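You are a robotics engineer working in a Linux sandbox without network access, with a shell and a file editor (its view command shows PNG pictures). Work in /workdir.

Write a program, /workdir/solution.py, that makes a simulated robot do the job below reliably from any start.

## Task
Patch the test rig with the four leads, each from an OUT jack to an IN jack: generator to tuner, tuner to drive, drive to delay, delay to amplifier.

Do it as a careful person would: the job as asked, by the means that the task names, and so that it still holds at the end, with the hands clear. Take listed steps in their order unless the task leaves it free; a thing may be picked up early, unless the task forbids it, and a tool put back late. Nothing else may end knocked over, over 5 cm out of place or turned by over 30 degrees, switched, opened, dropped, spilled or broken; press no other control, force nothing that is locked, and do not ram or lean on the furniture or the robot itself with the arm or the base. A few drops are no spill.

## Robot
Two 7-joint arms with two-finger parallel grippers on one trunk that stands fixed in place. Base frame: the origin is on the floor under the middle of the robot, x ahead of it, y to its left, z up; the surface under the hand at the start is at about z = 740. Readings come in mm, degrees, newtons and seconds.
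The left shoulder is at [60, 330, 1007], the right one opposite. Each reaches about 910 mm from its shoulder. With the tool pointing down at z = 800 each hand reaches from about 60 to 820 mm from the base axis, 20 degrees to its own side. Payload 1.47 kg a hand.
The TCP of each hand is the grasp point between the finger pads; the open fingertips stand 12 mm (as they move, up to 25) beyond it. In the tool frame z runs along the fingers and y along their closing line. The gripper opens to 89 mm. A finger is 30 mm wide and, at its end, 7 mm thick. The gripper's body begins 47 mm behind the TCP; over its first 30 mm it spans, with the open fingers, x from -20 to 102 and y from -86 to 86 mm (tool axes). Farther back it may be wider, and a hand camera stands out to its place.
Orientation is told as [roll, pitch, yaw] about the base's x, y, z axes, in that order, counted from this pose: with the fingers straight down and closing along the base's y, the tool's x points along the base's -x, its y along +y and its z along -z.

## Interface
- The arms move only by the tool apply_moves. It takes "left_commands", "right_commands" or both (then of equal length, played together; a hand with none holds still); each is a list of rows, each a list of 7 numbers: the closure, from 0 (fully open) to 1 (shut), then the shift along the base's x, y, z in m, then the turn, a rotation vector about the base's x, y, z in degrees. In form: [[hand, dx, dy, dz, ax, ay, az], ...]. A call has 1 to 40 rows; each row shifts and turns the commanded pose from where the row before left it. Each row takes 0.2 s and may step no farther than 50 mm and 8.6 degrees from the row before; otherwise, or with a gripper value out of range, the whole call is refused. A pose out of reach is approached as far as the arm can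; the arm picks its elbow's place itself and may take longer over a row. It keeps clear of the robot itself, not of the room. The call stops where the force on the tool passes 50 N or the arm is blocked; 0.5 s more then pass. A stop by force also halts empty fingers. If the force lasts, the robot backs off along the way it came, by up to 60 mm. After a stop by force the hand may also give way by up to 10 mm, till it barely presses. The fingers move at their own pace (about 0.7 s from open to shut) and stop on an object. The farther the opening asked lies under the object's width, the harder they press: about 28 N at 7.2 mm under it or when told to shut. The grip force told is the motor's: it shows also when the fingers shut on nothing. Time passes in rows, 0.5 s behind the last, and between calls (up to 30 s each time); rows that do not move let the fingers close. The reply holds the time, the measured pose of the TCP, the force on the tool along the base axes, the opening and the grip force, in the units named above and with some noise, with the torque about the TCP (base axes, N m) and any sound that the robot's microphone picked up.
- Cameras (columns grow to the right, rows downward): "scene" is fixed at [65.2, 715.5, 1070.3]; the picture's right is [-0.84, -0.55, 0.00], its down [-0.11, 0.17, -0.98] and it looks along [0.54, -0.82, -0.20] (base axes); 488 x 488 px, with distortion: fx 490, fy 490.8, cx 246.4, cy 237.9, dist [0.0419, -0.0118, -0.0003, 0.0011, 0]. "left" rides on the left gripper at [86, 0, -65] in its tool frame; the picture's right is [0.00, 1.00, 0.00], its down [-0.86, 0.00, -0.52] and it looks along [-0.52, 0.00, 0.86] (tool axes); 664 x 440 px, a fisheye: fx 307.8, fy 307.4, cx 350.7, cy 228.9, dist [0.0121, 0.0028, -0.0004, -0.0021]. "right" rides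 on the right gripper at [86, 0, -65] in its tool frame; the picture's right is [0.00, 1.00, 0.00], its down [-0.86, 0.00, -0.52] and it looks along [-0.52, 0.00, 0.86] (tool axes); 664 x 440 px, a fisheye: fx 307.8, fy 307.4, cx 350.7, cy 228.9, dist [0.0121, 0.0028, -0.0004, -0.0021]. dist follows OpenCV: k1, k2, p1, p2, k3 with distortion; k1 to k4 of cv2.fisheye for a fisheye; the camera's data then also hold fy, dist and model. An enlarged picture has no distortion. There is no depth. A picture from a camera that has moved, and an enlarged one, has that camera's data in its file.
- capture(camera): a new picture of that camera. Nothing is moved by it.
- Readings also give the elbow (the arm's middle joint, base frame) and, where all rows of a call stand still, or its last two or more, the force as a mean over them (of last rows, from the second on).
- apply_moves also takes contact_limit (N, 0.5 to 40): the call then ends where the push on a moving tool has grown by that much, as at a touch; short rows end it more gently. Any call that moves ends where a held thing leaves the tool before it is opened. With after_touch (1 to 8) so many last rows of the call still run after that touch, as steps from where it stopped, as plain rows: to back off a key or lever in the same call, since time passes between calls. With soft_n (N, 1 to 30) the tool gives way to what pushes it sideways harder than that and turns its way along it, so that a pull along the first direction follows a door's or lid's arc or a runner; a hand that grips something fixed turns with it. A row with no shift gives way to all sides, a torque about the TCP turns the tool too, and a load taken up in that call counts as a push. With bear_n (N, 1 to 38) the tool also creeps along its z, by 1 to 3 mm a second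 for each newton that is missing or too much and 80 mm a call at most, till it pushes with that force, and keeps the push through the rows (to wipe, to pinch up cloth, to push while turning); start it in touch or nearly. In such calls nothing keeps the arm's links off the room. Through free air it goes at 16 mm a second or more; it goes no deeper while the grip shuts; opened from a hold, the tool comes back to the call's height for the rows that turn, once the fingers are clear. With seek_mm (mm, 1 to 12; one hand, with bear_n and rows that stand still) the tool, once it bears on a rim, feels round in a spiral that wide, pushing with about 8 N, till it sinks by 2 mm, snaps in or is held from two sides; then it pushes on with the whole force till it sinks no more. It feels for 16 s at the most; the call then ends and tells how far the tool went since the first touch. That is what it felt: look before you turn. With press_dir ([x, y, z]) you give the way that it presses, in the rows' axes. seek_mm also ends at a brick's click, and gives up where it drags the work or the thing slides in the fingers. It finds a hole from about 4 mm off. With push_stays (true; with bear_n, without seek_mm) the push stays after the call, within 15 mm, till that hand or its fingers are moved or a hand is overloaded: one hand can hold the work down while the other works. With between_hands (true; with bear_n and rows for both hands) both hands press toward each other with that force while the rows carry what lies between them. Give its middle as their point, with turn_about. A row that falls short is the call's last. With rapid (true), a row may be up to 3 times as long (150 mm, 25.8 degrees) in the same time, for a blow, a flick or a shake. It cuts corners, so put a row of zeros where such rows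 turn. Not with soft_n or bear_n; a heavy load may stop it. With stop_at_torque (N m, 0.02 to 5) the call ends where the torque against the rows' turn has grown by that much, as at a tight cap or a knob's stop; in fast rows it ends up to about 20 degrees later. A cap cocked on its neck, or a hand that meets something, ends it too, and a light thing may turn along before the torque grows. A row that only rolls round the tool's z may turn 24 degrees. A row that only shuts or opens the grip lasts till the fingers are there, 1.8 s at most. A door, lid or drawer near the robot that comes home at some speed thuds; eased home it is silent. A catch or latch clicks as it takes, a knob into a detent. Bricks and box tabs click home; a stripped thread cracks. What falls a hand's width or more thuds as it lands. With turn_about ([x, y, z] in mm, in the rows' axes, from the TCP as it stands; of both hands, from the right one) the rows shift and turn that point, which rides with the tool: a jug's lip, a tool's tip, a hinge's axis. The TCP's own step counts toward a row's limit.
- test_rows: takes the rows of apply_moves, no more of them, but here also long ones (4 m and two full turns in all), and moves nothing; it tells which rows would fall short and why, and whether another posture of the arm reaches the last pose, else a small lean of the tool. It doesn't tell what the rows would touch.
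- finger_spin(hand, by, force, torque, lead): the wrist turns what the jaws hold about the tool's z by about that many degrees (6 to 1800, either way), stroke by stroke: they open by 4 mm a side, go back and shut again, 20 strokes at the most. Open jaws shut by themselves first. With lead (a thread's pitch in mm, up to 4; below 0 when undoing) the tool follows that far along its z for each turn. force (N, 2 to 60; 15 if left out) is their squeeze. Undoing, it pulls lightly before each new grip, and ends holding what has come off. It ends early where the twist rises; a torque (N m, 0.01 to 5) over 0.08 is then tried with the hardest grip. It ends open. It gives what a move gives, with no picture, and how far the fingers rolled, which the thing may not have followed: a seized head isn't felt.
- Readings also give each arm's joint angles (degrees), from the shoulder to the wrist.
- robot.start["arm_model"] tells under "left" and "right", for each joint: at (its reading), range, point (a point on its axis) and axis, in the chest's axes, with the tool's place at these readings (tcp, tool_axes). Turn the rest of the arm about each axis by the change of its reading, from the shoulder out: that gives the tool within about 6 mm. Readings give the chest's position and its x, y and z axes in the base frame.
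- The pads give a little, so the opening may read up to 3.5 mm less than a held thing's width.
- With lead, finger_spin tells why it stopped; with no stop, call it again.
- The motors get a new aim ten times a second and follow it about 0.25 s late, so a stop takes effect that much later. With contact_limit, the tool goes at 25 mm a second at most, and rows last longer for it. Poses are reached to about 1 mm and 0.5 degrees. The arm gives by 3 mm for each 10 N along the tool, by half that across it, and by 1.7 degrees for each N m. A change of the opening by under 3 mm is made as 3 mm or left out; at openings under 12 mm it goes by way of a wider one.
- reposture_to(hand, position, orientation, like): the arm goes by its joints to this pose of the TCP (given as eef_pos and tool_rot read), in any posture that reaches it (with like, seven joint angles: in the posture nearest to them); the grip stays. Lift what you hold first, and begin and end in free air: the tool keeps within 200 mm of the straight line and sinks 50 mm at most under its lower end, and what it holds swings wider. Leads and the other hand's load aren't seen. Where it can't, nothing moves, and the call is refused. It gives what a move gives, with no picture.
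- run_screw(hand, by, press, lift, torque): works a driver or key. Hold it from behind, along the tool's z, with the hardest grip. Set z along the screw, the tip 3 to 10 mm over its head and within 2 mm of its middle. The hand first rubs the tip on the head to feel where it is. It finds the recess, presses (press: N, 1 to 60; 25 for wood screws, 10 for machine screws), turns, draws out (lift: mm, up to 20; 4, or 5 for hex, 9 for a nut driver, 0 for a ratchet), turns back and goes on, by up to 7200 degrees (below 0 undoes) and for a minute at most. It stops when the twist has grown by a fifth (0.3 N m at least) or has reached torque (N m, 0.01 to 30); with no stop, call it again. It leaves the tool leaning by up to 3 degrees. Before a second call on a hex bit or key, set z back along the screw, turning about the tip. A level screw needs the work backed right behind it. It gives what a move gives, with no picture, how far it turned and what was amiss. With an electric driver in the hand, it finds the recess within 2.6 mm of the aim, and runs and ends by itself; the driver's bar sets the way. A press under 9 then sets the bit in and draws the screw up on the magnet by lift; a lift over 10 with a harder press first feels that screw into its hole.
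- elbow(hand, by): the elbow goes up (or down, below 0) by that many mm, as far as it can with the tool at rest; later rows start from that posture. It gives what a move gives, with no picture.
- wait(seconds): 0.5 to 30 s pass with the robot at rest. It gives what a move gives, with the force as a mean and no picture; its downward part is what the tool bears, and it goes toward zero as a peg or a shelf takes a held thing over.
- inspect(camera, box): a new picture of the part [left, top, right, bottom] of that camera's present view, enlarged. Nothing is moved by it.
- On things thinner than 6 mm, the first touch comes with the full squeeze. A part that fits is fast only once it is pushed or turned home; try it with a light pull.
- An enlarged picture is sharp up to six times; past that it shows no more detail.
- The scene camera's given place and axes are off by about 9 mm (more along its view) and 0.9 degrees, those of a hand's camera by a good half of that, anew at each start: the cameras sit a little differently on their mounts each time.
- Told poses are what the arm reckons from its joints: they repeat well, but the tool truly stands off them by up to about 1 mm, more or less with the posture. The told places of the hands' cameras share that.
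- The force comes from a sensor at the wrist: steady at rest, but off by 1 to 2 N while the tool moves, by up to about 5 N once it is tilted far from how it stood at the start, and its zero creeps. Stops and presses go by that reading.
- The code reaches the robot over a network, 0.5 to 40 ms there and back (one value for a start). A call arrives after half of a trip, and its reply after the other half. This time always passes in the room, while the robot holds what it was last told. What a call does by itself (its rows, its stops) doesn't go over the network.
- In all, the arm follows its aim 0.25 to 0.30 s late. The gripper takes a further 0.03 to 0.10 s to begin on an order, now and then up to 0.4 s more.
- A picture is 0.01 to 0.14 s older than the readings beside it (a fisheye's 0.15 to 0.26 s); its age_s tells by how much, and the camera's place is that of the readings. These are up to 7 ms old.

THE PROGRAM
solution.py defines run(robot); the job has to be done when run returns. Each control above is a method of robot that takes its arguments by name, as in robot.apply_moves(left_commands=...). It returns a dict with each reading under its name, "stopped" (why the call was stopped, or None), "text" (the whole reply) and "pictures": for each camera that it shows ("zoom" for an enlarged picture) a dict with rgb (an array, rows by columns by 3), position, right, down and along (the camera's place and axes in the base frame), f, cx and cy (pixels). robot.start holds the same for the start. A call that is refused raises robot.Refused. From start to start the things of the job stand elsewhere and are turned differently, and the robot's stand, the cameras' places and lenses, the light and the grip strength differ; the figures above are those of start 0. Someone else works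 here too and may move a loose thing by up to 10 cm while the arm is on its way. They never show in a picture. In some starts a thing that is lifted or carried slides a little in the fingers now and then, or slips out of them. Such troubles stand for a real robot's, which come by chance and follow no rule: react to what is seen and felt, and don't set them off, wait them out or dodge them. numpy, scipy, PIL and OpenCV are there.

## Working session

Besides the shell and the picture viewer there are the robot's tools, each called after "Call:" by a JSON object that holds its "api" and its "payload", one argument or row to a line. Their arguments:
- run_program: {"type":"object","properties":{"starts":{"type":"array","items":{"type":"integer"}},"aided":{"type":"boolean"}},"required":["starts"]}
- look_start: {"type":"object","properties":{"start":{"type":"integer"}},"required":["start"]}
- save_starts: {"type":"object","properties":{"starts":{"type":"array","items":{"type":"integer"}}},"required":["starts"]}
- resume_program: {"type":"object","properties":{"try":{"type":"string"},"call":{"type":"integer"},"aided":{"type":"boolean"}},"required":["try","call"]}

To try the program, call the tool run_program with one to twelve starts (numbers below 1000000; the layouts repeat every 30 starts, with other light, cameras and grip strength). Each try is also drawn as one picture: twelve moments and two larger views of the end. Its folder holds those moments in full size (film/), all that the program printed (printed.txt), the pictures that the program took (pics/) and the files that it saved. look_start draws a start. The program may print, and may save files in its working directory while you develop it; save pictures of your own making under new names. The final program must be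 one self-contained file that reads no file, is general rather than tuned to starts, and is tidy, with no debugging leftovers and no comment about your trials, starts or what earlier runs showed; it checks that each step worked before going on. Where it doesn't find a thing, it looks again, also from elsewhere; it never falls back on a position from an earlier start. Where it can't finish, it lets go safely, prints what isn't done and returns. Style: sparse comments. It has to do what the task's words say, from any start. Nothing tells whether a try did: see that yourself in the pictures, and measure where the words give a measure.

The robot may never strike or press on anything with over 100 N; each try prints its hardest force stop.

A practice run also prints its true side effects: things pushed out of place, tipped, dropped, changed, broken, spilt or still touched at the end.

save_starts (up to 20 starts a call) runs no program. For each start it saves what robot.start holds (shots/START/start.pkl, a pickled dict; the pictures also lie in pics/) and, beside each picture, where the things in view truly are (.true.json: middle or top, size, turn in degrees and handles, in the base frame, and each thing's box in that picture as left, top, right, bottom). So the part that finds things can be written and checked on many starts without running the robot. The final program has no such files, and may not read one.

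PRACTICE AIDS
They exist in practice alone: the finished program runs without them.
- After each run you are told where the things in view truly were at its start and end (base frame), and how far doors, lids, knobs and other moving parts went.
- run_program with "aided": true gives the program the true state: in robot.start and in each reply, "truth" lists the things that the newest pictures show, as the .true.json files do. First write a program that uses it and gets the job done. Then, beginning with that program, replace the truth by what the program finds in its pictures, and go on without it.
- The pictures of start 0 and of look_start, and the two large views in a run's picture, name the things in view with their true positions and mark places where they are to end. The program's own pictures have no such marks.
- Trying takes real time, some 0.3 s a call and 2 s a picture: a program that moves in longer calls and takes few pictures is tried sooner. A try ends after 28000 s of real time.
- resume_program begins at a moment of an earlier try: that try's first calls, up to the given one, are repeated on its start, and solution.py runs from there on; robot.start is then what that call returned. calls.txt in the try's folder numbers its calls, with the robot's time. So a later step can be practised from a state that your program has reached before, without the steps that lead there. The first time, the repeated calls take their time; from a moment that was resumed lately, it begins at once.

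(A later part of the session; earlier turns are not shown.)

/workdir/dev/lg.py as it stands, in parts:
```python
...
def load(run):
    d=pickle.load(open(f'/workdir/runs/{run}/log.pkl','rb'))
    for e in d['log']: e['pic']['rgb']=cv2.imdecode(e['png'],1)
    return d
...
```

```bash
cd /workdir && cat src/b_rig.py && cat dev/hooks.py && cat dev/exp1.py && cat dev/lg.py && ls runs dev; nproc
```

```text
def edge_index(profiles, sigma):
    """Where each row rises most steeply, to a fraction of a sample, and how steeply."""
    slope = ndimage.gaussian_filter1d(profiles, sigma, axis=1, order=1, mode="nearest")
    rows, best = np.arange(len(slope)), slope[:, 1:-1].argmax(1) + 1
    before, peak, after = slope[rows, best - 1], slope[rows, best], slope[rows, best + 1]
    return best + np.clip(0.5 * (before - after) / (before - 2 * peak + after - 1e-9), -1, 1), peak


def finger_corner(view, side):
    """The pixel of the outer corner of a fingertip that stands dark against the bench."""
    grey = cv2.GaussianBlur(view.rgb.max(2).astype(np.float32), (0, 0), 1.2)
    _, dark = cv2.threshold((40 * np.log(grey + 10)).astype(np.uint8), 0, 1, cv2.THRESH_BINARY_INV + cv2.THRESH_OTSU)
    mm = view.f[0] / 110
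    count, labels, stats, _ = cv2.connectedComponentsWithStats(cv2.morphologyEx(dark, cv2.MORPH_OPEN, disc(0.7 * mm)))
    if count < 2:
        return None
    best = 1 + stats[1:, cv2.CC_STAT_AREA].argmax()
    finger, top = labels == best, stats[best, cv2.CC_STAT_TOP]
    if not 12 < top < len(grey) - 8 * mm:
        return None
    end = np.flatnonzero(finger[top + 8])
    rows = np.arange(int(top + 1.5 * mm), int(top + 7 * mm))
    outer = np.array([np.flatnonzero(finger[v])[0 if side < 0 else -1] if finger[v].any() else 0 for v in rows])
    if not 3.5 * mm < len(end) < 10 * mm or outer.min() < 12 or outer.max() > grey.shape[1] - 12:
        return None
    columns = np.arange(int(end.mean() - 1.5 * mm), int(end.mean() + 1.5 * mm))
    v = top - 10 + np.median(edge_index(-grey[top - 10:top + 10, columns].T, 1.5)[0])
    across = outer[:, None] + side * (np.arange(20) - 10)
    edge = outer + side * (edge_index(grey[rows[:, None], across], 1.5)[0] - 10)
    line = least_squares(lambda x: x[0] + x[1] * (rows - v) - edge, [edge[0], 0.6 * side], loss="cauchy", f_scale=0.5)
    return np.array([line.x[0], v]) if 0.4 < side * line.x[1] < 0.9 else None


def ring_score(patch, mm):
    """High where a dark spot of a hole's size has a brighter ring all round; mm is pixels per mm."""
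    image = np.log(patch + 15)
    dy, dx = np.mgrid[-int(6 * mm):int(6 * mm) + 1, -int(6 * mm):int(6 * mm) + 1] / mm
    band = (np.hypot(dx, dy) > 4.2) & (np.hypot(dx, dy) < 5.6)
    sectors = [band & (np.cos(np.arctan2(dy, dx) - k * np.pi / 4) > 0.92) for k in range(8)]
    ring = np.min([cv2.filter2D(image, -1, (s / s.sum()).astype(np.float32)) for s in sectors], 0)
    return cv2.GaussianBlur(ring - cv2.dilate(image, disc(1.9 * mm)), (0, 0), 0.5 * mm)


def fit_hole(view, centre, normal, most=0.15):
    """Fits a circle to the hole's rim in the plane through centre; gives its middle, or None."""
    grey, across = view.rgb.astype(np.float32).mean(2), np.cross(UP, normal)
    angles = np.linspace(0, 2 * np.pi, 72, endpoint=False)
    spokes = np.cos(angles)[:, None] * across + np.sin(angles)[:, None] * UP
    radius = HOLE_RADIUS
    for _ in range(3):
        radii = np.arange(0.5 * radius, 1.45 * radius, 0.04)
        profiles = view.sample(grey, centre + spokes[:, None] * radii[:, None])
        rim = radii[0] + 0.04 * edge_index(np.log(profiles + 15), 3)[0]
        fit = least_squares(lambda x: x[0] * np.cos(angles) + x[1] * np.sin(angles) + x[2] - rim,
                            [0, 0, radius], loss="cauchy", f_scale=0.1)
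        centre, radius = centre + fit.x[0] * across + fit.x[1] * UP, fit.x[2]
        if not 2.6 < radius < 4.5:
            return None
    return centre if np.median(np.abs(fit.fun)) < most else None


def find_holes(view, face_x):
    """The jacks in the picture, as points at a jack's height."""
    normal = np.array([1.0, 0.0, 0.0])
    ys, zs = np.meshgrid(view.position[1] + np.arange(-220, 220, 0.5), BENCH + JACK_HEIGHT + np.arange(-30, 30, 0.5))
    grid = np.stack([np.full_like(ys, face_x), ys, zs], -1)
    score = ring_score(view.sample(view.rgb.astype(np.float32).mean(2), grid), 2)
    score *= ndimage.binary_erosion(view.shows(grid), iterations=13)
    peaks = grid[(score == ndimage.maximum_filter(score, 21)) & (score > 0.2)]
    holes = [fit_hole(view, peak, normal) for peak in peaks]
    return [view.hit(view.project(h), (BENCH + JACK_HEIGHT) * UP, UP) for h in holes if h is not None]


@dataclass
class Rig:
    """The line of the jacks, as one hand sees it."""
    x: float
    slope: float
    z: float

    @property
    def normal(self):
        return unit(np.array([1.0, -self.slope, 0.0]))

    @property
    def yaw(self):
        return -np.degrees(np.arctan(self.slope))

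    def at(self, y):
        return np.array([self.x + self.slope * y, y, self.z])

    def distance(self, points):
        return (self.at(0.0) - points) @ self.normal


def group_by_y(sightings, gap=14.0):
    groups = []
    for sighting in sorted(sightings, key=lambda s: s[1][1]):
        if groups and sighting[1][1] - groups[-1][-1][1][1] < gap:
            groups[-1].append(sighting)
        else:
            groups.append([sighting])
    return groups


def calibrate(hand, corners, sightings):
    """Solves for the camera's mount and the line of the jacks from fingertips and jacks seen."""
    groups = group_by_y(sightings)
    seen = [(k, view.picture, view.project(hole)) for k, group in enumerate(groups) for view, hole in group]

    def errors(x):
        mount, rig, ys = x[:6], Rig(x[6], x[7] / 100, x[8]), x[9:]
        out = [mount[:3] / 8, mount[3:] / 0.4, [x[7] / 10, (rig.z - BENCH - JACK_HEIGHT) / 3]]
        for picture, pixel, side in corners:
            view, corner = View(picture, mount), FINGER_CORNER * [1, side, 1]
            out.append((view.project(corner) - pixel) * view.mm_per_pixel(corner) / 0.1)
        for k, picture, pixel in seen:
            view, jack = View(picture, mount), rig.at(ys[k])
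            out.append((view.project(jack) - pixel) * view.mm_per_pixel(jack) / 0.2)
        return np.concatenate(out)

    first = [*hand.mount, np.median([s[1][0] for s in sightings]), 0, BENCH + JACK_HEIGHT, *[g[0][1][1] for g in groups]]
    x = least_squares(errors, first, loss="soft_l1").x
    hand.mount, hand.rig = x[:6], Rig(x[6], x[7] / 100, x[8])


def see_fingers(hand):
    """Finds the fingertips in the hand's own camera, which fixes where that camera sits."""
    hand.opening = FULL_OPENING
    for place, pitch in (([350, 200, 120], 5), ([300, 120, 140], 12), ([330, 280, 150], 8), ([480, 200, 260], -50)):
        hand.move([place[0], place[1] * hand.side, BENCH + place[2]], (0, pitch, 0))
        corners = []
        for side in (-1, 1):
            view = hand.zoom(hand.position + hand.axes @ (FINGER_CORNER * [1, side, 1]), 55)
            in_tool = hand.nominal_picture(np.zeros(3), np.eye(3))
            picture = dict(view.picture, **{key: in_tool[key] for key in ("position", "right", "down", "along")})
            corners.append((picture, finger_corner(view, side), side))
        if all(pixel is not None for _, pixel, _ in corners):
            fit = least_squares(lambda t: np.concatenate([
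                View(picture, np.r_[t, 0, 0, 0]).project(FINGER_CORNER * [1, side, 1]) - pixel
                for picture, pixel, side in corners]), np.zeros(3))
            if np.abs(fit.fun).max() < 30 and np.linalg.norm(fit.x) < 30:
                hand.mount = np.r_[fit.x, 0, 0, 0]
                return corners
    raise Setback(f"the {hand.name} camera did not find its fingertips")


def sweep_rig(hand, shift):
    """Pictures of the rig's front from a few places; gives (view, jack) pairs."""
    views = []
    for x, y, z in ((480, 130, 215), (560, 0, 140), (560, 120, 150), (560, 240, 140)):
        place = np.array([x + shift[0], (y + shift[1]) * hand.side, BENCH + z + shift[2]])
        hand.move(place, (0, -35, 0))
        views.append(hand.zoom(place + 100 * hand.axes @ CAMERA_AXES[:, 2] + hand.axes @ CAMERA_PLACE, 165))
    rough = [hole[0] for view in views for hole in find_holes(view, views[1].position[0] + 250)]
    if len(rough) < 3:
        return []
    face_x = np.median(rough)
    return [(view, hole) for view in views for hole in find_holes(view, face_x) if abs(hole[0] - face_x) < 25]


def read_face(view, jack, normal):
    """The paint round a jack and the width of the word above it."""
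    rgb, across = view.rgb.astype(np.float32), np.cross(UP, normal)
    spots = np.array([[(y, z) for y in (-11, -9.5, 9.5, 11)] for z in (-4, -2, 0, 2, 4)], float)
    paint = np.median(view.sample(rgb, jack + spots[..., :1] * across + spots[..., 1:] * UP).reshape(-1, 3), 0)
    ys, zs = np.meshgrid(np.arange(-13, 13, 0.25), np.arange(11, 17, 0.25))
    ink = np.abs(view.sample(rgb, jack + ys[..., None] * across + zs[..., None] * UP) - paint).sum(2)
    columns = np.flatnonzero((ink > 0.55 * np.percentile(ink, 97)).mean(0) > 0.12)
    return paint, 0.25 * np.ptp(columns) if len(columns) else 0.0


def name_jacks(found):
    """From (y, paint, word width) of each jack to {(device, "IN" or "OUT"): y}."""
    jacks = {}
    for y, paint, word in found:
        red, _, blue = paint / paint.sum()
        partner = [w for other, _, w in found if abs(abs(other - y) - JACK_PITCH) < 5]
        way = "OUT" if word > (partner[0] if partner else 18.0) else "IN"
        if not partner:
            device = "generator" if way == "OUT" else "amplifier"
        else:
            device = "tuner" if red > 0.5 else "drive" if blue > 0.45 else "delay"
        if (device, way) in jacks:
            return {}
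        jacks[device, way] = y
    return jacks


def survey(hands):
    """Calibrates both cameras and gives the four links as pairs of jacks' y: (OUT, IN)."""
    corners, sightings = {}, {hand: [] for hand in hands}
    for shift in ((0, 0, 0), (10, 60, 25), (-40, 130, 10), (20, -30, 50)):
        for hand in hands:
            if hand not in corners:
                corners[hand] = see_fingers(hand)
            sightings[hand] += sweep_rig(hand, shift)
            hand.park()
        everything = []
        for hand in hands:
            if len(sightings[hand]) >= 5:
                calibrate(hand, corners[hand], sightings[hand])
                for old, hole in sightings[hand]:
                    view = View(old.picture, hand.mount)
                    jack = view.hit(old.project(hole), hand.rig.at(0.0), hand.rig.normal)
                    if abs(jack[2] - hand.rig.z) < 2:
                        everything.append((view, jack, hand.rig.normal))
        found = []
        for group in group_by_y(everything):
            squarest = min(group, key=lambda s: abs(s[0].position[1] - s[1][1]) + 0.3 * (s[0].position[2] - s[1][2]))
            found.append((np.median([s[1][1] for s in group]), *read_face(*squarest)))
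        jacks = name_jacks(found)
        wanted = [((a, "OUT"), (b, "IN")) for a, b in zip(CHAIN, CHAIN[1:])]
        if all(hand.rig for hand in hands) and all(end in jacks for link in wanted for end in link):
            return [[Jack(" ".join(end), jacks[end]) for end in link] for link in wanted]
    raise Setback("the jacks were not all found")


@dataclass(eq=False)
class Jack:
    name: str
    y: float
    colour: str = None


import pickle
LOG=[]; TAG=['']; TRUTH=[None]
np.set_printoptions(precision=1,suppress=True,linewidth=200)
class Spy:
    def __init__(s,r): s.r=r; s.start=r.start; s.Refused=r.Refused; s.n=0; s.last=r.start
    def __getattr__(s,k):
        f=getattr(s.r,k)
        def g(**a):
            o=f(**a); s.n+=1
            if k in('capture','inspect'):
                TRUTH[0]=o.get('truth')
                LOG.append(dict(n=s.n,tag=TAG[0],hand=a['camera'],pic=list(o['pictures'].values())[0],truth=o.get('truth'),read={k:v for k,v in s.last.items() if k not in('pictures','truth','arm_model')}))
            elif k!='test_rows': s.last=o
            return o
        return g
def savelog(hands):
    for e in LOG:
        e['pic']=dict(e['pic']); e['png']=cv2.imencode('.png',e['pic'].pop('rgb'),[cv2.IMWRITE_PNG_COMPRESSION,1])[1]
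    pickle.dump(dict(log=LOG,mount={h.name:h.mount for h in hands},rig={h.name:(h.rig.x,h.rig.slope,h.rig.z) for h in hands if h.rig}),open('log.pkl','wb'))
def say(h,*a):
    print(f'[{h.robot.n}]',h.name,*a,h.position,h.angles,'F',h.reading('force'),'w',h.width,[l[:70] for l in h.reply['text'].split('\n') if not l.startswith(('left_','right_','time','chest','left joints','right joints'))])
def tplugs(col=None):
    return [(t['name'].split()[0],np.array(t['centre']),t['yaw']+90,t['tilt']) for t in TRUTH[0] if t['name'].endswith('plug') and (col is None or t['name'].startswith(col))]
def run(robot):
    robot=Spy(robot); hands=[Hand(robot,'right'),Hand(robot,'left')]
    try:
        for h in hands: h.park()
        TAG[0]='survey'; links=survey(hands)
        print(links,[(h.mount,h.rig) for h in hands])
        order=[('purple',links[3]),('green',links[2]),('yellow',links[1]),('red',links[0])]
        for col,link in order:
            js=sorted(link,key=lambda j:j.y)
            for k,jack in enumerate(js):
                try:
                    h=hands[0] if jack.y<0 else hands[1]
                    hands[1 if h is hands[0] else 0].park()
                    TAG[0]='top'; h.opening=FULL_OPENING; h.rise(890)
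                    for p,pit in (([560,jack.y*.8+40,990],10),([500,jack.y*.8-40,990],0)):
                        h.move(p,(0,pit,0)); h.look()
                    P=sorted([p for p in tplugs(col) if p[1][2]<775],key=lambda p:p[1][1])
                    _,c,yaw,tilt=P[0]; yaw=wrap(yaw); print('==',col,jack,c,yaw,tilt)
                    d=heading(yaw); G=c+GRASP_AT*d
                    for h2 in (h,hands[1 if h is hands[0] else 0]):
                        ang=(0,PITCH,h2.unwound(yaw)); z=tool_axes(ang)[:,2]
                        if h2 is not h: h.park()
                        if h2.reaches([(G-20.7*z+[0,0,110],ang),(G-20.7*z,ang)]): h=h2; break
                    else: print('NO HAND'); continue
                    h.opening=30; TAG[0]='hover'
                    h.move(G-20.7*z+[0,0,110],ang); h.zoom(G,90)
                    h.move(G-20.7*z+[0,0,45],ang); h.zoom(G,90)
                    _,c,yaw,tilt=min(tplugs(col),key=lambda p:np.linalg.norm(p[1]-c)); d=heading(yaw); G=c+GRASP_AT*d; G[2]=747
                    ang=(0,PITCH,h.unwound(yaw)); z=tool_axes(ang)[:,2]
                    h.move(G-20.7*z+[0,0,20],ang)
                    t=h.feel(G-20.7*z-[0,0,3],3,step=2); say(h,'down',t)
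                    h.move(h.position+[0,0,.6],step=2)
                    h.set_opening(0); say(h,'shut')
                    TAG[0]='shut'; h.zoom(G+15*d,70)
                    tip=h.axes.T@(G+50*d-h.position)
                    h.move(h.position+[0,0,70]-10*d,step=20); TAG[0]='lift'; h.zoom(G+[0,0,70],70)
                    ang=(0,PITCH,h.rig.yaw); R=tool_axes(ang); J=h.rig.at(jack.y); n=h.rig.normal
                    h.follow([(J-25*n-R@tip+[0,0,35],ang),(J-15*n-R@tip,ang)],step=20)
                    TAG[0]='pre'; v=h.zoom(J-25*n,60); hole=fit_hole(v,J,n); print('hole',hole if hole is None else hole-J,[p[1:] for p in tplugs(col)], 'tip',h.position+h.axes@tip)
                    if hole is not None: J=hole
                    h.move(J-4*n-R@tip,ang,step=5); h.move(J-4*n-R@tip,ang,step=5)
                    t=h.feel(h.position+11*n,5,step=1); say(h,'enter',t,h.position+h.axes@tip-J)
                    h.play(h.still(5),bear_n=30,seek_mm=4,press_dir=n.tolist(),turn_about=(h.axes@tip).tolist()); say(h,'seek',h.position+h.axes@tip-J)
                    h.set_opening(28); h.move(h.position+[-14,0,80],step=15); TAG[0]='after'; h.zoom(J-25*n,70)
                    print('after',[p[1:] for p in tplugs(col)])
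                except Setback as e:
                    print('SETBACK',e); say(h); h.set_opening(30); h.rise(900)
        for h in hands: h.park()
        TAG[0]='end'
        for h in hands: h.move([520,130*h.side,1000],(0,0,0)); h.look(); h.park()
    finally: savelog(hands)
import pickle, cv2, numpy as np, sys
def load(run):
    d=pickle.load(open(f'/workdir/runs/{run}/log.pkl','rb'))
    for e in d['log']: e['pic']['rgb']=cv2.imdecode(e['png'],1)
    return d
def mont(ims,cols,h,out='/workdir/dev/v.png',labels=None):
    o=[]
    for i,im in enumerate(ims):
        s=h/im.shape[0]; im=cv2.resize(np.ascontiguousarray(im[:,:,::-1]),(int(im.shape[1]*s),h),interpolation=cv2.INTER_AREA if s<1 else cv2.INTER_CUBIC)
        if labels: cv2.putText(im,str(labels[i]),(3,14),0,0.5,(0,255,255),1)
        o.append(im)
    rows=[np.hstack(o[i:i+cols]) for i in range(0,len(o),cols)]; W=max(r.shape[1] for r in rows)
    cv2.imwrite(out,np.vstack([np.pad(r,((0,0),(0,W-r.shape[1]),(0,0))) for r in rows]))
if __name__=='__main__':
    # lg.py run tags cols h [slice]
    d=load(sys.argv[1]); E=[e for e in d['log'] if e['tag'] in sys.argv[2].split(',')]
    if len(sys.argv)>5: E=eval('E['+sys.argv[5]+']')
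    mont([e['pic']['rgb'] for e in E],int(sys.argv[3]),int(sys.argv[4]),labels=[f"{e['n']} {e['tag']}" for e in E])
dev:
base.py
camtool.py
exp1.py
geo.py
hooks.py
layouts.py
lg.py
m_left_0.png
m_left_10.png
m_left_20.png
m_right_0.png
m_right_10.png
m_right_20.png
m_scene_0.png
m_scene_15.png
mk.py
mont.py
obs.pkl
t1.py
t2.py
t3.py
t4.py
v.png

runs:
002_start1
004_start0
005_start0
006_start0
007_start0
008_start0
009_start0
010_start12
010_start15
010_start2
010_start21
010_start24
010_start3
010_start5
010_start7
011_start0
011_start12
011_start5
2
```

```bash
cd /workdir && python3 dev/lg.py 011_start12 top 3 400 :9 && cat dev/mk.py dev/layouts.py && python3 -c "
import sys; sys.path.insert(0,'dev')
import lg
d=lg.load('011_start12')
for e in d['log']:
    if e['tag']=='top':
        for t in e['truth']: print({k:v for k,v in t.items()})
        break
"
```

```text
import sys, cv2, numpy as np
# usage: mk.py out cols height files...
out,cols,h=sys.argv[1],int(sys.argv[2]),int(sys.argv[3])
ims=[]
for f in sys.argv[4:]:
    im=cv2.imread(f); s=h/im.shape[0]; im=cv2.resize(im,None,fx=s,fy=s,interpolation=cv2.INTER_AREA if s<1 else cv2.INTER_CUBIC)[:h]
    if im.shape[0]<h: im=np.pad(im,((0,h-im.shape[0]),(0,0),(0,0)))
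    cv2.putText(im,f.split('/')[-1][:-4],(3,14),0,0.5,(0,255,255),1); ims.append(im)
rows=[np.hstack(ims[i:i+cols]) for i in range(0,len(ims),cols)]
W=max(r.shape[1] for r in rows)
cv2.imwrite(out,np.vstack([np.pad(r,((0,0),(0,W-r.shape[1]),(0,0))) for r in rows]))
import json, glob, numpy as np, cv2
ims=[]
for s in range(30):
    th={}
    for c in ('scene','left','right'):
        for t in json.load(open(f'shots/{s}/pics/000_{c}.true.json'))['things']:
            th[(t['name'],tuple(t['centre']))]=t
    out=[]
    for col in ('red','yellow','green','purple'):
        out.append(col[0]+':'+' '.join(f"({t['centre'][0]:.0f},{t['centre'][1]:.0f},{t['centre'][2]:.0f} y{t['yaw']+90:.0f} t{t['tilt']})" for t in th.values() if t['name']==col+' plug'))
    print(s,' '.join(out), set(t['name'] for t in th.values() if 'plug' not in t['name'] and 'lead' not in t['name']))
{'name': 'red patch lead', 'centre': [391.0, 101.0, 743.0], 'corners': [[337.0, 76.0, 742.0], [471.0, 62.0, 747.0], [475.0, 131.0, 747.0], [342.0, 137.0, 742.0]], 'top_z': 747.0}
{'name': 'red plug', 'centre': [511.0, 129.0, 747.0], 'size': [14.0, 14.0, 76.0], 'yaw': -93.0, 'tilt': 90, 'foot_top_z': [740.0, 754.0]}
{'name': 'red plug', 'centre': [507.0, 60.0, 747.0], 'size': [14.0, 14.0, 76.0], 'yaw': -93.0, 'tilt': 90, 'foot_top_z': [740.0, 754.0]}
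{'name': 'yellow patch lead', 'centre': [517.0, 111.0, 745.0], 'corners': [[461.0, 90.0, 745.0], [594.0, 63.0, 747.0], [602.0, 132.0, 747.0], [472.0, 153.0, 749.0]], 'top_z': 750.0}
{'name': 'yellow plug', 'centre': [638.0, 128.0, 747.0], 'size': [14.0, 14.0, 76.0], 'yaw': -97.0, 'tilt': 90, 'foot_top_z': [740.0, 754.0]}
{'name': 'yellow plug', 'centre': [630.0, 58.0, 747.0], 'size': [14.0, 14.0, 76.0], 'yaw': -97.0, 'tilt': 90, 'foot_top_z': [740.0, 754.0]}
{'name': 'green patch lead', 'centre': [522.0, -72.0, 743.0], 'corners': [[467.0, -106.0, 742.0], [603.0, -111.0, 747.0], [606.0, -41.0, 747.0], [481.0, -32.0, 742.0]], 'top_z': 747.0}
{'name': 'green plug', 'centre': [642.0, -42.0, 747.0], 'size': [14.0, 14.0, 76.0], 'yaw': -92.0, 'tilt': 90, 'foot_top_z': [740.0, 754.0]}
{'name': 'green plug', 'centre': [639.0, -112.0, 747.0], 'size': [14.0, 14.0, 76.0], 'yaw': -92.0, 'tilt': 90, 'foot_top_z': [740.0, 754.0]}
{'name': 'purple patch lead', 'centre': [451.0, -174.0, 743.0], 'corners': [[389.0, -163.0, 742.0], [500.0, -249.0, 747.0], [539.0, -191.0, 747.0], [427.0, -117.0, 742.0]], 'top_z': 747.0}
{'name': 'purple plug', 'centre': [569.0, -211.0, 747.0], 'size': [14.0, 14.0, 76.0], 'yaw': -124.0, 'tilt': 90, 'foot_top_z': [740.0, 754.0]}
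{'name': 'purple plug', 'centre': [530.0, -269.0, 747.0], 'size': [14.0, 14.0, 76.0], 'yaw': -124.0, 'tilt': 90, 'foot_top_z': [740.0, 754.0]}
{'name': 'cedar brace', 'centre': [520.0, 341.0, 745.0], 'size': [36.0, 10.0, 11.0], 'yaw': 0.0, 'tilt': 0, 'foot_top_z': [740.0, 751.0]}
{'name': 'cedar brace', 'centre': [520.0, 383.0, 745.0], 'size': [36.0, 10.0, 11.0], 'yaw': 0.0, 'tilt': 0, 'foot_top_z': [740.0, 751.0]}
{'name': 'finger brace', 'centre': [520.0, 425.0, 746.0], 'size': [48.0, 7.0, 12.0], 'yaw': 0.0, 'tilt': 0, 'foot_top_z': [740.0, 752.0]}
{'name': 'cedar brace', 'centre': [600.0, 341.0, 745.0], 'size': [36.0, 10.0, 11.0], 'yaw': 0.0, 'tilt': 0, 'foot_top_z': [740.0, 751.0]}
```

View /workdir/dev/v.png

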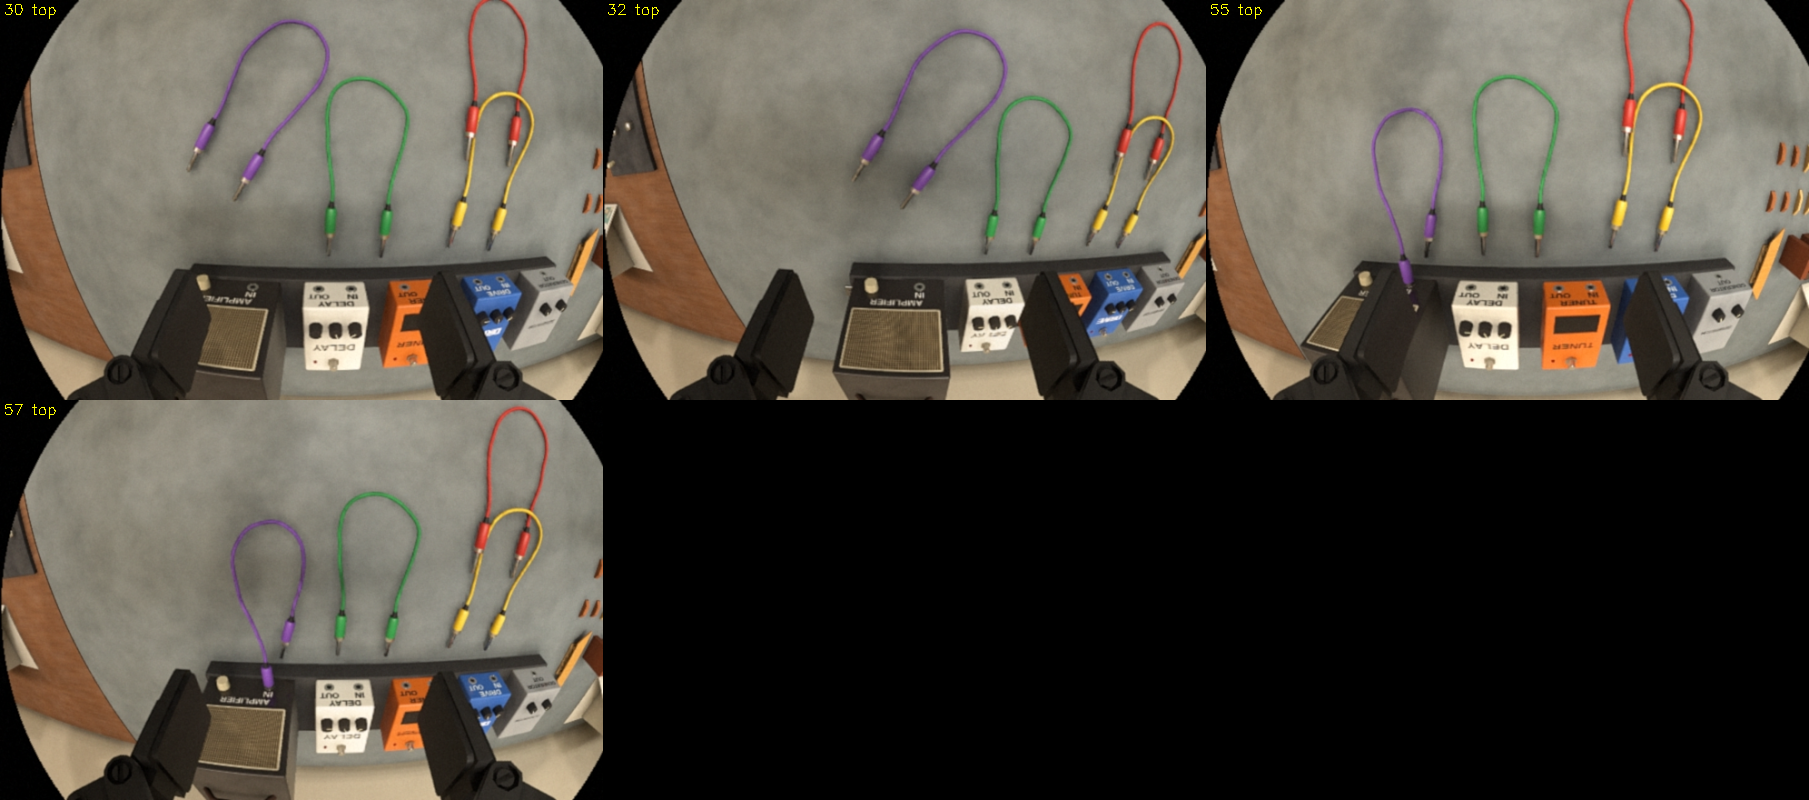

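```bash
cd /workdir && python3 dev/lg.py 011_start0 hover,shut,lift,pre,after 6 310 :24 && cat runs/011_start0/printed.txt | cut -c1-260 | head -50
```

```text
[[Jack(name='generator OUT', y=np.float64(219.2608219784243), colour=None), Jack(name='tuner IN', y=np.float64(22.239582020245663), colour=None)], [Jack(name='tuner OUT', y=np.float64(-17.696630231417252), colour=None), Jack(name='drive IN', y=np.float64(129.4
== purple Jack(name='amplifier IN', y=np.float64(-207.64219022824193), colour=None) [ 608. -268.  747.] 20.0 90
[39] right down True [ 593.7 -273.5  767.1] [ 0.2 -9.6 20.2] F [-0.6  0.5  0.3] w 30.0 ['stopped in row 12 (right hand): the force on the tool changed by as mu']
[41] right shut [ 593.6 -273.7  768.2] [ 0.2 -9.7 20.2] F [-0.7  0.4  0.1] w 14.0 []
hole [-0.   0.7 -0.5] [(array([ 602., -187.,  747.]), -2.0, 90), (array([ 648., -207.,  787.]), 0.0, 91)] tip [ 687.  -207.6  787.9]
[49] right enter False [ 6.6 -0.5 -0.6] [ 654.6 -207.5  807.7] [ 0.1 -9.7 -0.2] F [-1.3 -1.6  0.5] w 14.0 []
[50] right seek [27.6 -0.9 11.4] [ 673.1 -209.   811.6] [  3.4 -18.1  -0.8] F [-4.4 -2.  -0.5] w 13.7 ['the right tool went since the first touch: [15.9, -1.6, 3.6]', 'stopped in row 5 (right hand): it sank and bears again, or is held fro']
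after [(array([ 627., -165.,  747.]), 6.0, 90), (array([ 689., -208.,  788.]), 0.0, 91)]
== purple Jack(name='delay OUT', y=np.float64(-125.673997424066), colour=None) [ 627. -165.  747.] 6.0 90
[64] right down True [ 612.2 -166.6  778.8] [ -0.4 -10.    6. ] F [-0.7  0.5  0.9] w 30.0 ['stopped in row 7 (right hand): the force on the tool changed by as muc']
[66] right shut [ 612.1 -166.5  779.9] [ -0.4 -10.    6. ] F [-0.1  0.2  0.9] w 0.0 []
SETBACK the right hand did not get to [ 602. -168.  850.]
[68] right [ 606.5 -167.3  819.3] [ -0.4 -10.    6. ] F [-0.1  0.5  0.2] w 0.0 ['stopped in row 3 (right hand): the held thing left the tool; the comma']
== green Jack(name='delay IN', y=np.float64(-85.58316898328191), colour=None) [ 638. -144.  747.] 10.0 90
[81] right down True [ 622.7 -146.5  780.3] [  0.  -10.    9.9] F [-0.7  0.3  0.7] w 30.4 ['stopped in row 7 (right hand): the force on the tool changed by as muc']
[83] right shut [ 622.8 -146.7  780.6] [  0.1 -10.    9.9] F [-0.5  0.3  0.3] w 0.0 []
hole None [(array([625., -75., 747.]), 10.0, 90), (array([ 637., -138.,  747.]), 12.0, 90)] tip [686.2 -86.1 787.5]
[91] right enter False [ 6.2 -0.5  0.2] [654.4 -85.9 821.7] [ 0.1 -9.7 -0.3] F [-0.2  0.6  0.1] w 0.0 []
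[92] right seek [33.   2.2  0. ] [681.4 -84.  821.9] [ 0.8 -9.3  0. ] F [-6.8  1.4 -3.1] w 0.0 ['the right tool went since the first touch: [0.0, 1.5, 0.4]']
after [(array([625., -75., 747.]), 10.0, 90), (array([ 637., -138.,  747.]), 12.0, 90)]
== green Jack(name='drive OUT', y=np.float64(89.55730143966727), colour=None) [ 637. -138.  747.] 12.0 90
[107] left down True [ 621.6 -142.2  780.5] [  0.  -10.   11.7] F [-0.3 -0.5  0.7] w 30.0 ['stopped in row 7 (left hand): the force on the tool changed by as much']
[109] left shut [ 620.9 -140.7  780.7] [  0.1 -10.1  11.7] F [ 0.2 -0.4 -0.5] w 0.0 []
hole None [(array([625., -75., 747.]), 10.0, 90), (array([ 637., -136.,  747.]), 13.0, 90)] tip [684.   89.6 788.2]
[117] left enter False [ 6.3 -0.1 -0.6] [651.1  89.9 820.9] [ -0.2 -10.1   0.2] F [ 0.1 -0.1 -0.1] w 0.0 []
[118] left seek [36.1 -0.8  1.9] [681.4  88.5 824.3] [ 0.1 -9.2  0.7] F [-8.8  8.5 -0.3] w 0.0 ['the left tool went since the first touch: [0.2, -0.8, 3.5]']
SETBACK the left hand did not get to [667.  88. 904.]
[120] left [669.6  81.  908.9] [ -0.5 -10.1  -0.1] F [-0.1 -0.1 -0.6] w 28.1 []
== yellow Jack(name='tuner OUT', y=np.float64(-17.696630231417252), colour=None) [604.   4. 747.] 0.0 90
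[133] right down True [588.4   4.6 767.4] [  0.  -10.1   0. ] F [-0.4  0.6  0.5] w 30.0 ['stopped in row 12 (right hand): the force on the tool changed by as mu']
[135] right shut [588.3   4.8 767.6] [  0.1 -10.1   0. ] F [-0.6  0.9  1. ] w 14.0 []
hole [-0.   0.9  0.2] [(array([606.,  75., 747.]), 12.0, 90), (array([648., -17., 786.]), 0.0, 89)] tip [686.7 -18.2 787.5]
[143] right enter True [-0.9 -0.  -0.6] [647.1 -16.  808.4] [ 0.3 -9.5 -0.1] F [-1.1  0.2  0. ] w 14.0 ['stopped in row 6 (right hand): the force on the tool changed by as muc']
[144] right seek [29.8 -1.7 -1.1] [679.1 -18.  811. ] [-0.4 -6.2  0.7] F [-1.4  0.3  0.2] w 14.0 ['the right tool went since the first touch: [31.7, -2.4, 3.1]', 'heard: snap', 'stopped in row 5 (right hand): it sank and bears again, or is held fro']
after [(array([612.,  82., 747.]), 27.0, 90), (array([692., -18., 788.]), 0.0, 90)]
== yellow Jack(name='drive IN', y=np.float64(129.4678725055391), colour=None) [612.  82. 747.] 27.0 90
[159] left down True [597.4  75.3 767.4] [  0.  -10.2  27.3] F [ 0.3 -0.4  0. ] w 29.6 ['stopped in row 12 (left hand): the force on the tool changed by as muc']
[161] left shut [597.6  75.2 768.6] [  0.  -10.2  27.3] F [-0.1 -0.5 -0.1] w 13.7 []
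hole [-0.   1.1  0.2] [(array([646., 130., 788.]), 1.0, 89), (array([692., -18., 788.]), 0.0, 90)] tip [683.9 129.4 788.4]
[169] left enter False [ 6.6 -0.8  0.1] [652.  130.7 810.3] [ 0.  -9.6 -0.2] F [-0.3 -3.1 -0.7] w 13.7 []
[170] left seek [30.8 -0.8 -0.2] [676.1 129.2 809.9] [ 2.3 -9.7  0.1] F [-1.6 -1.8  0.5] w 13.7 ['the left tool went since the first touch: [12.6, -1.2, -0.5]', 'heard: snap', 'stopped in row 5 (left hand): it sank and bears again, or is held from']
after [(array([692., 130., 788.]), 1.0, 90), (array([692., -18., 788.]), 0.0, 90)]
== red Jack(name='tuner IN', y=np.float64(22.239582020245663), colour=None) [607. 140. 747.] -28.0 90
[184] left down True [595.2 147.  768. ] [ -0.2 -10.5 -28.1] F [ 0.5 -0.2  1.6] w 30.0 ['stopped in row 12 (left hand): the force on the tool changed by as muc']
[186] left shut [593.7 147.2 767.6] [ -0.1 -10.2 -28.1] F [-0.3 -1.   0.6] w 14.0 []
hole [ 0.  -0.1  0.3] [(array([639., 195., 747.]), 31.0, 90), (array([646.,  22., 788.]), 0.0, 90)] tip [684.1  22.  788.1]
[194] left enter False [7.2 0.3 0. ] [653.2  22.3 808.6] [  0.1 -10.4   0. ] F [ 0.2  0.3 -0.6] w 14.0 []
[195] left seek [30.7 -0.1 -1.6] [677.6  22.8 809.2] [-0.1 -8.  -0.8] F [ 0.9 -0.8 -1.1] w 14.0 ['the left tool went since the first touch: [19.3, 0.9, 1.0]', 'heard: snap', 'stopped in row 5 (left hand): it sank and bears again, or is held from']
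after [(array([639., 195., 747.]), 35.0, 90), (array([692.,  23., 788.]), -1.0, 90)]
== red Jack(name='generator OUT', y=np.float64(219.2608219784243), colour=None) [639. 195. 747.] 35.0 90
```

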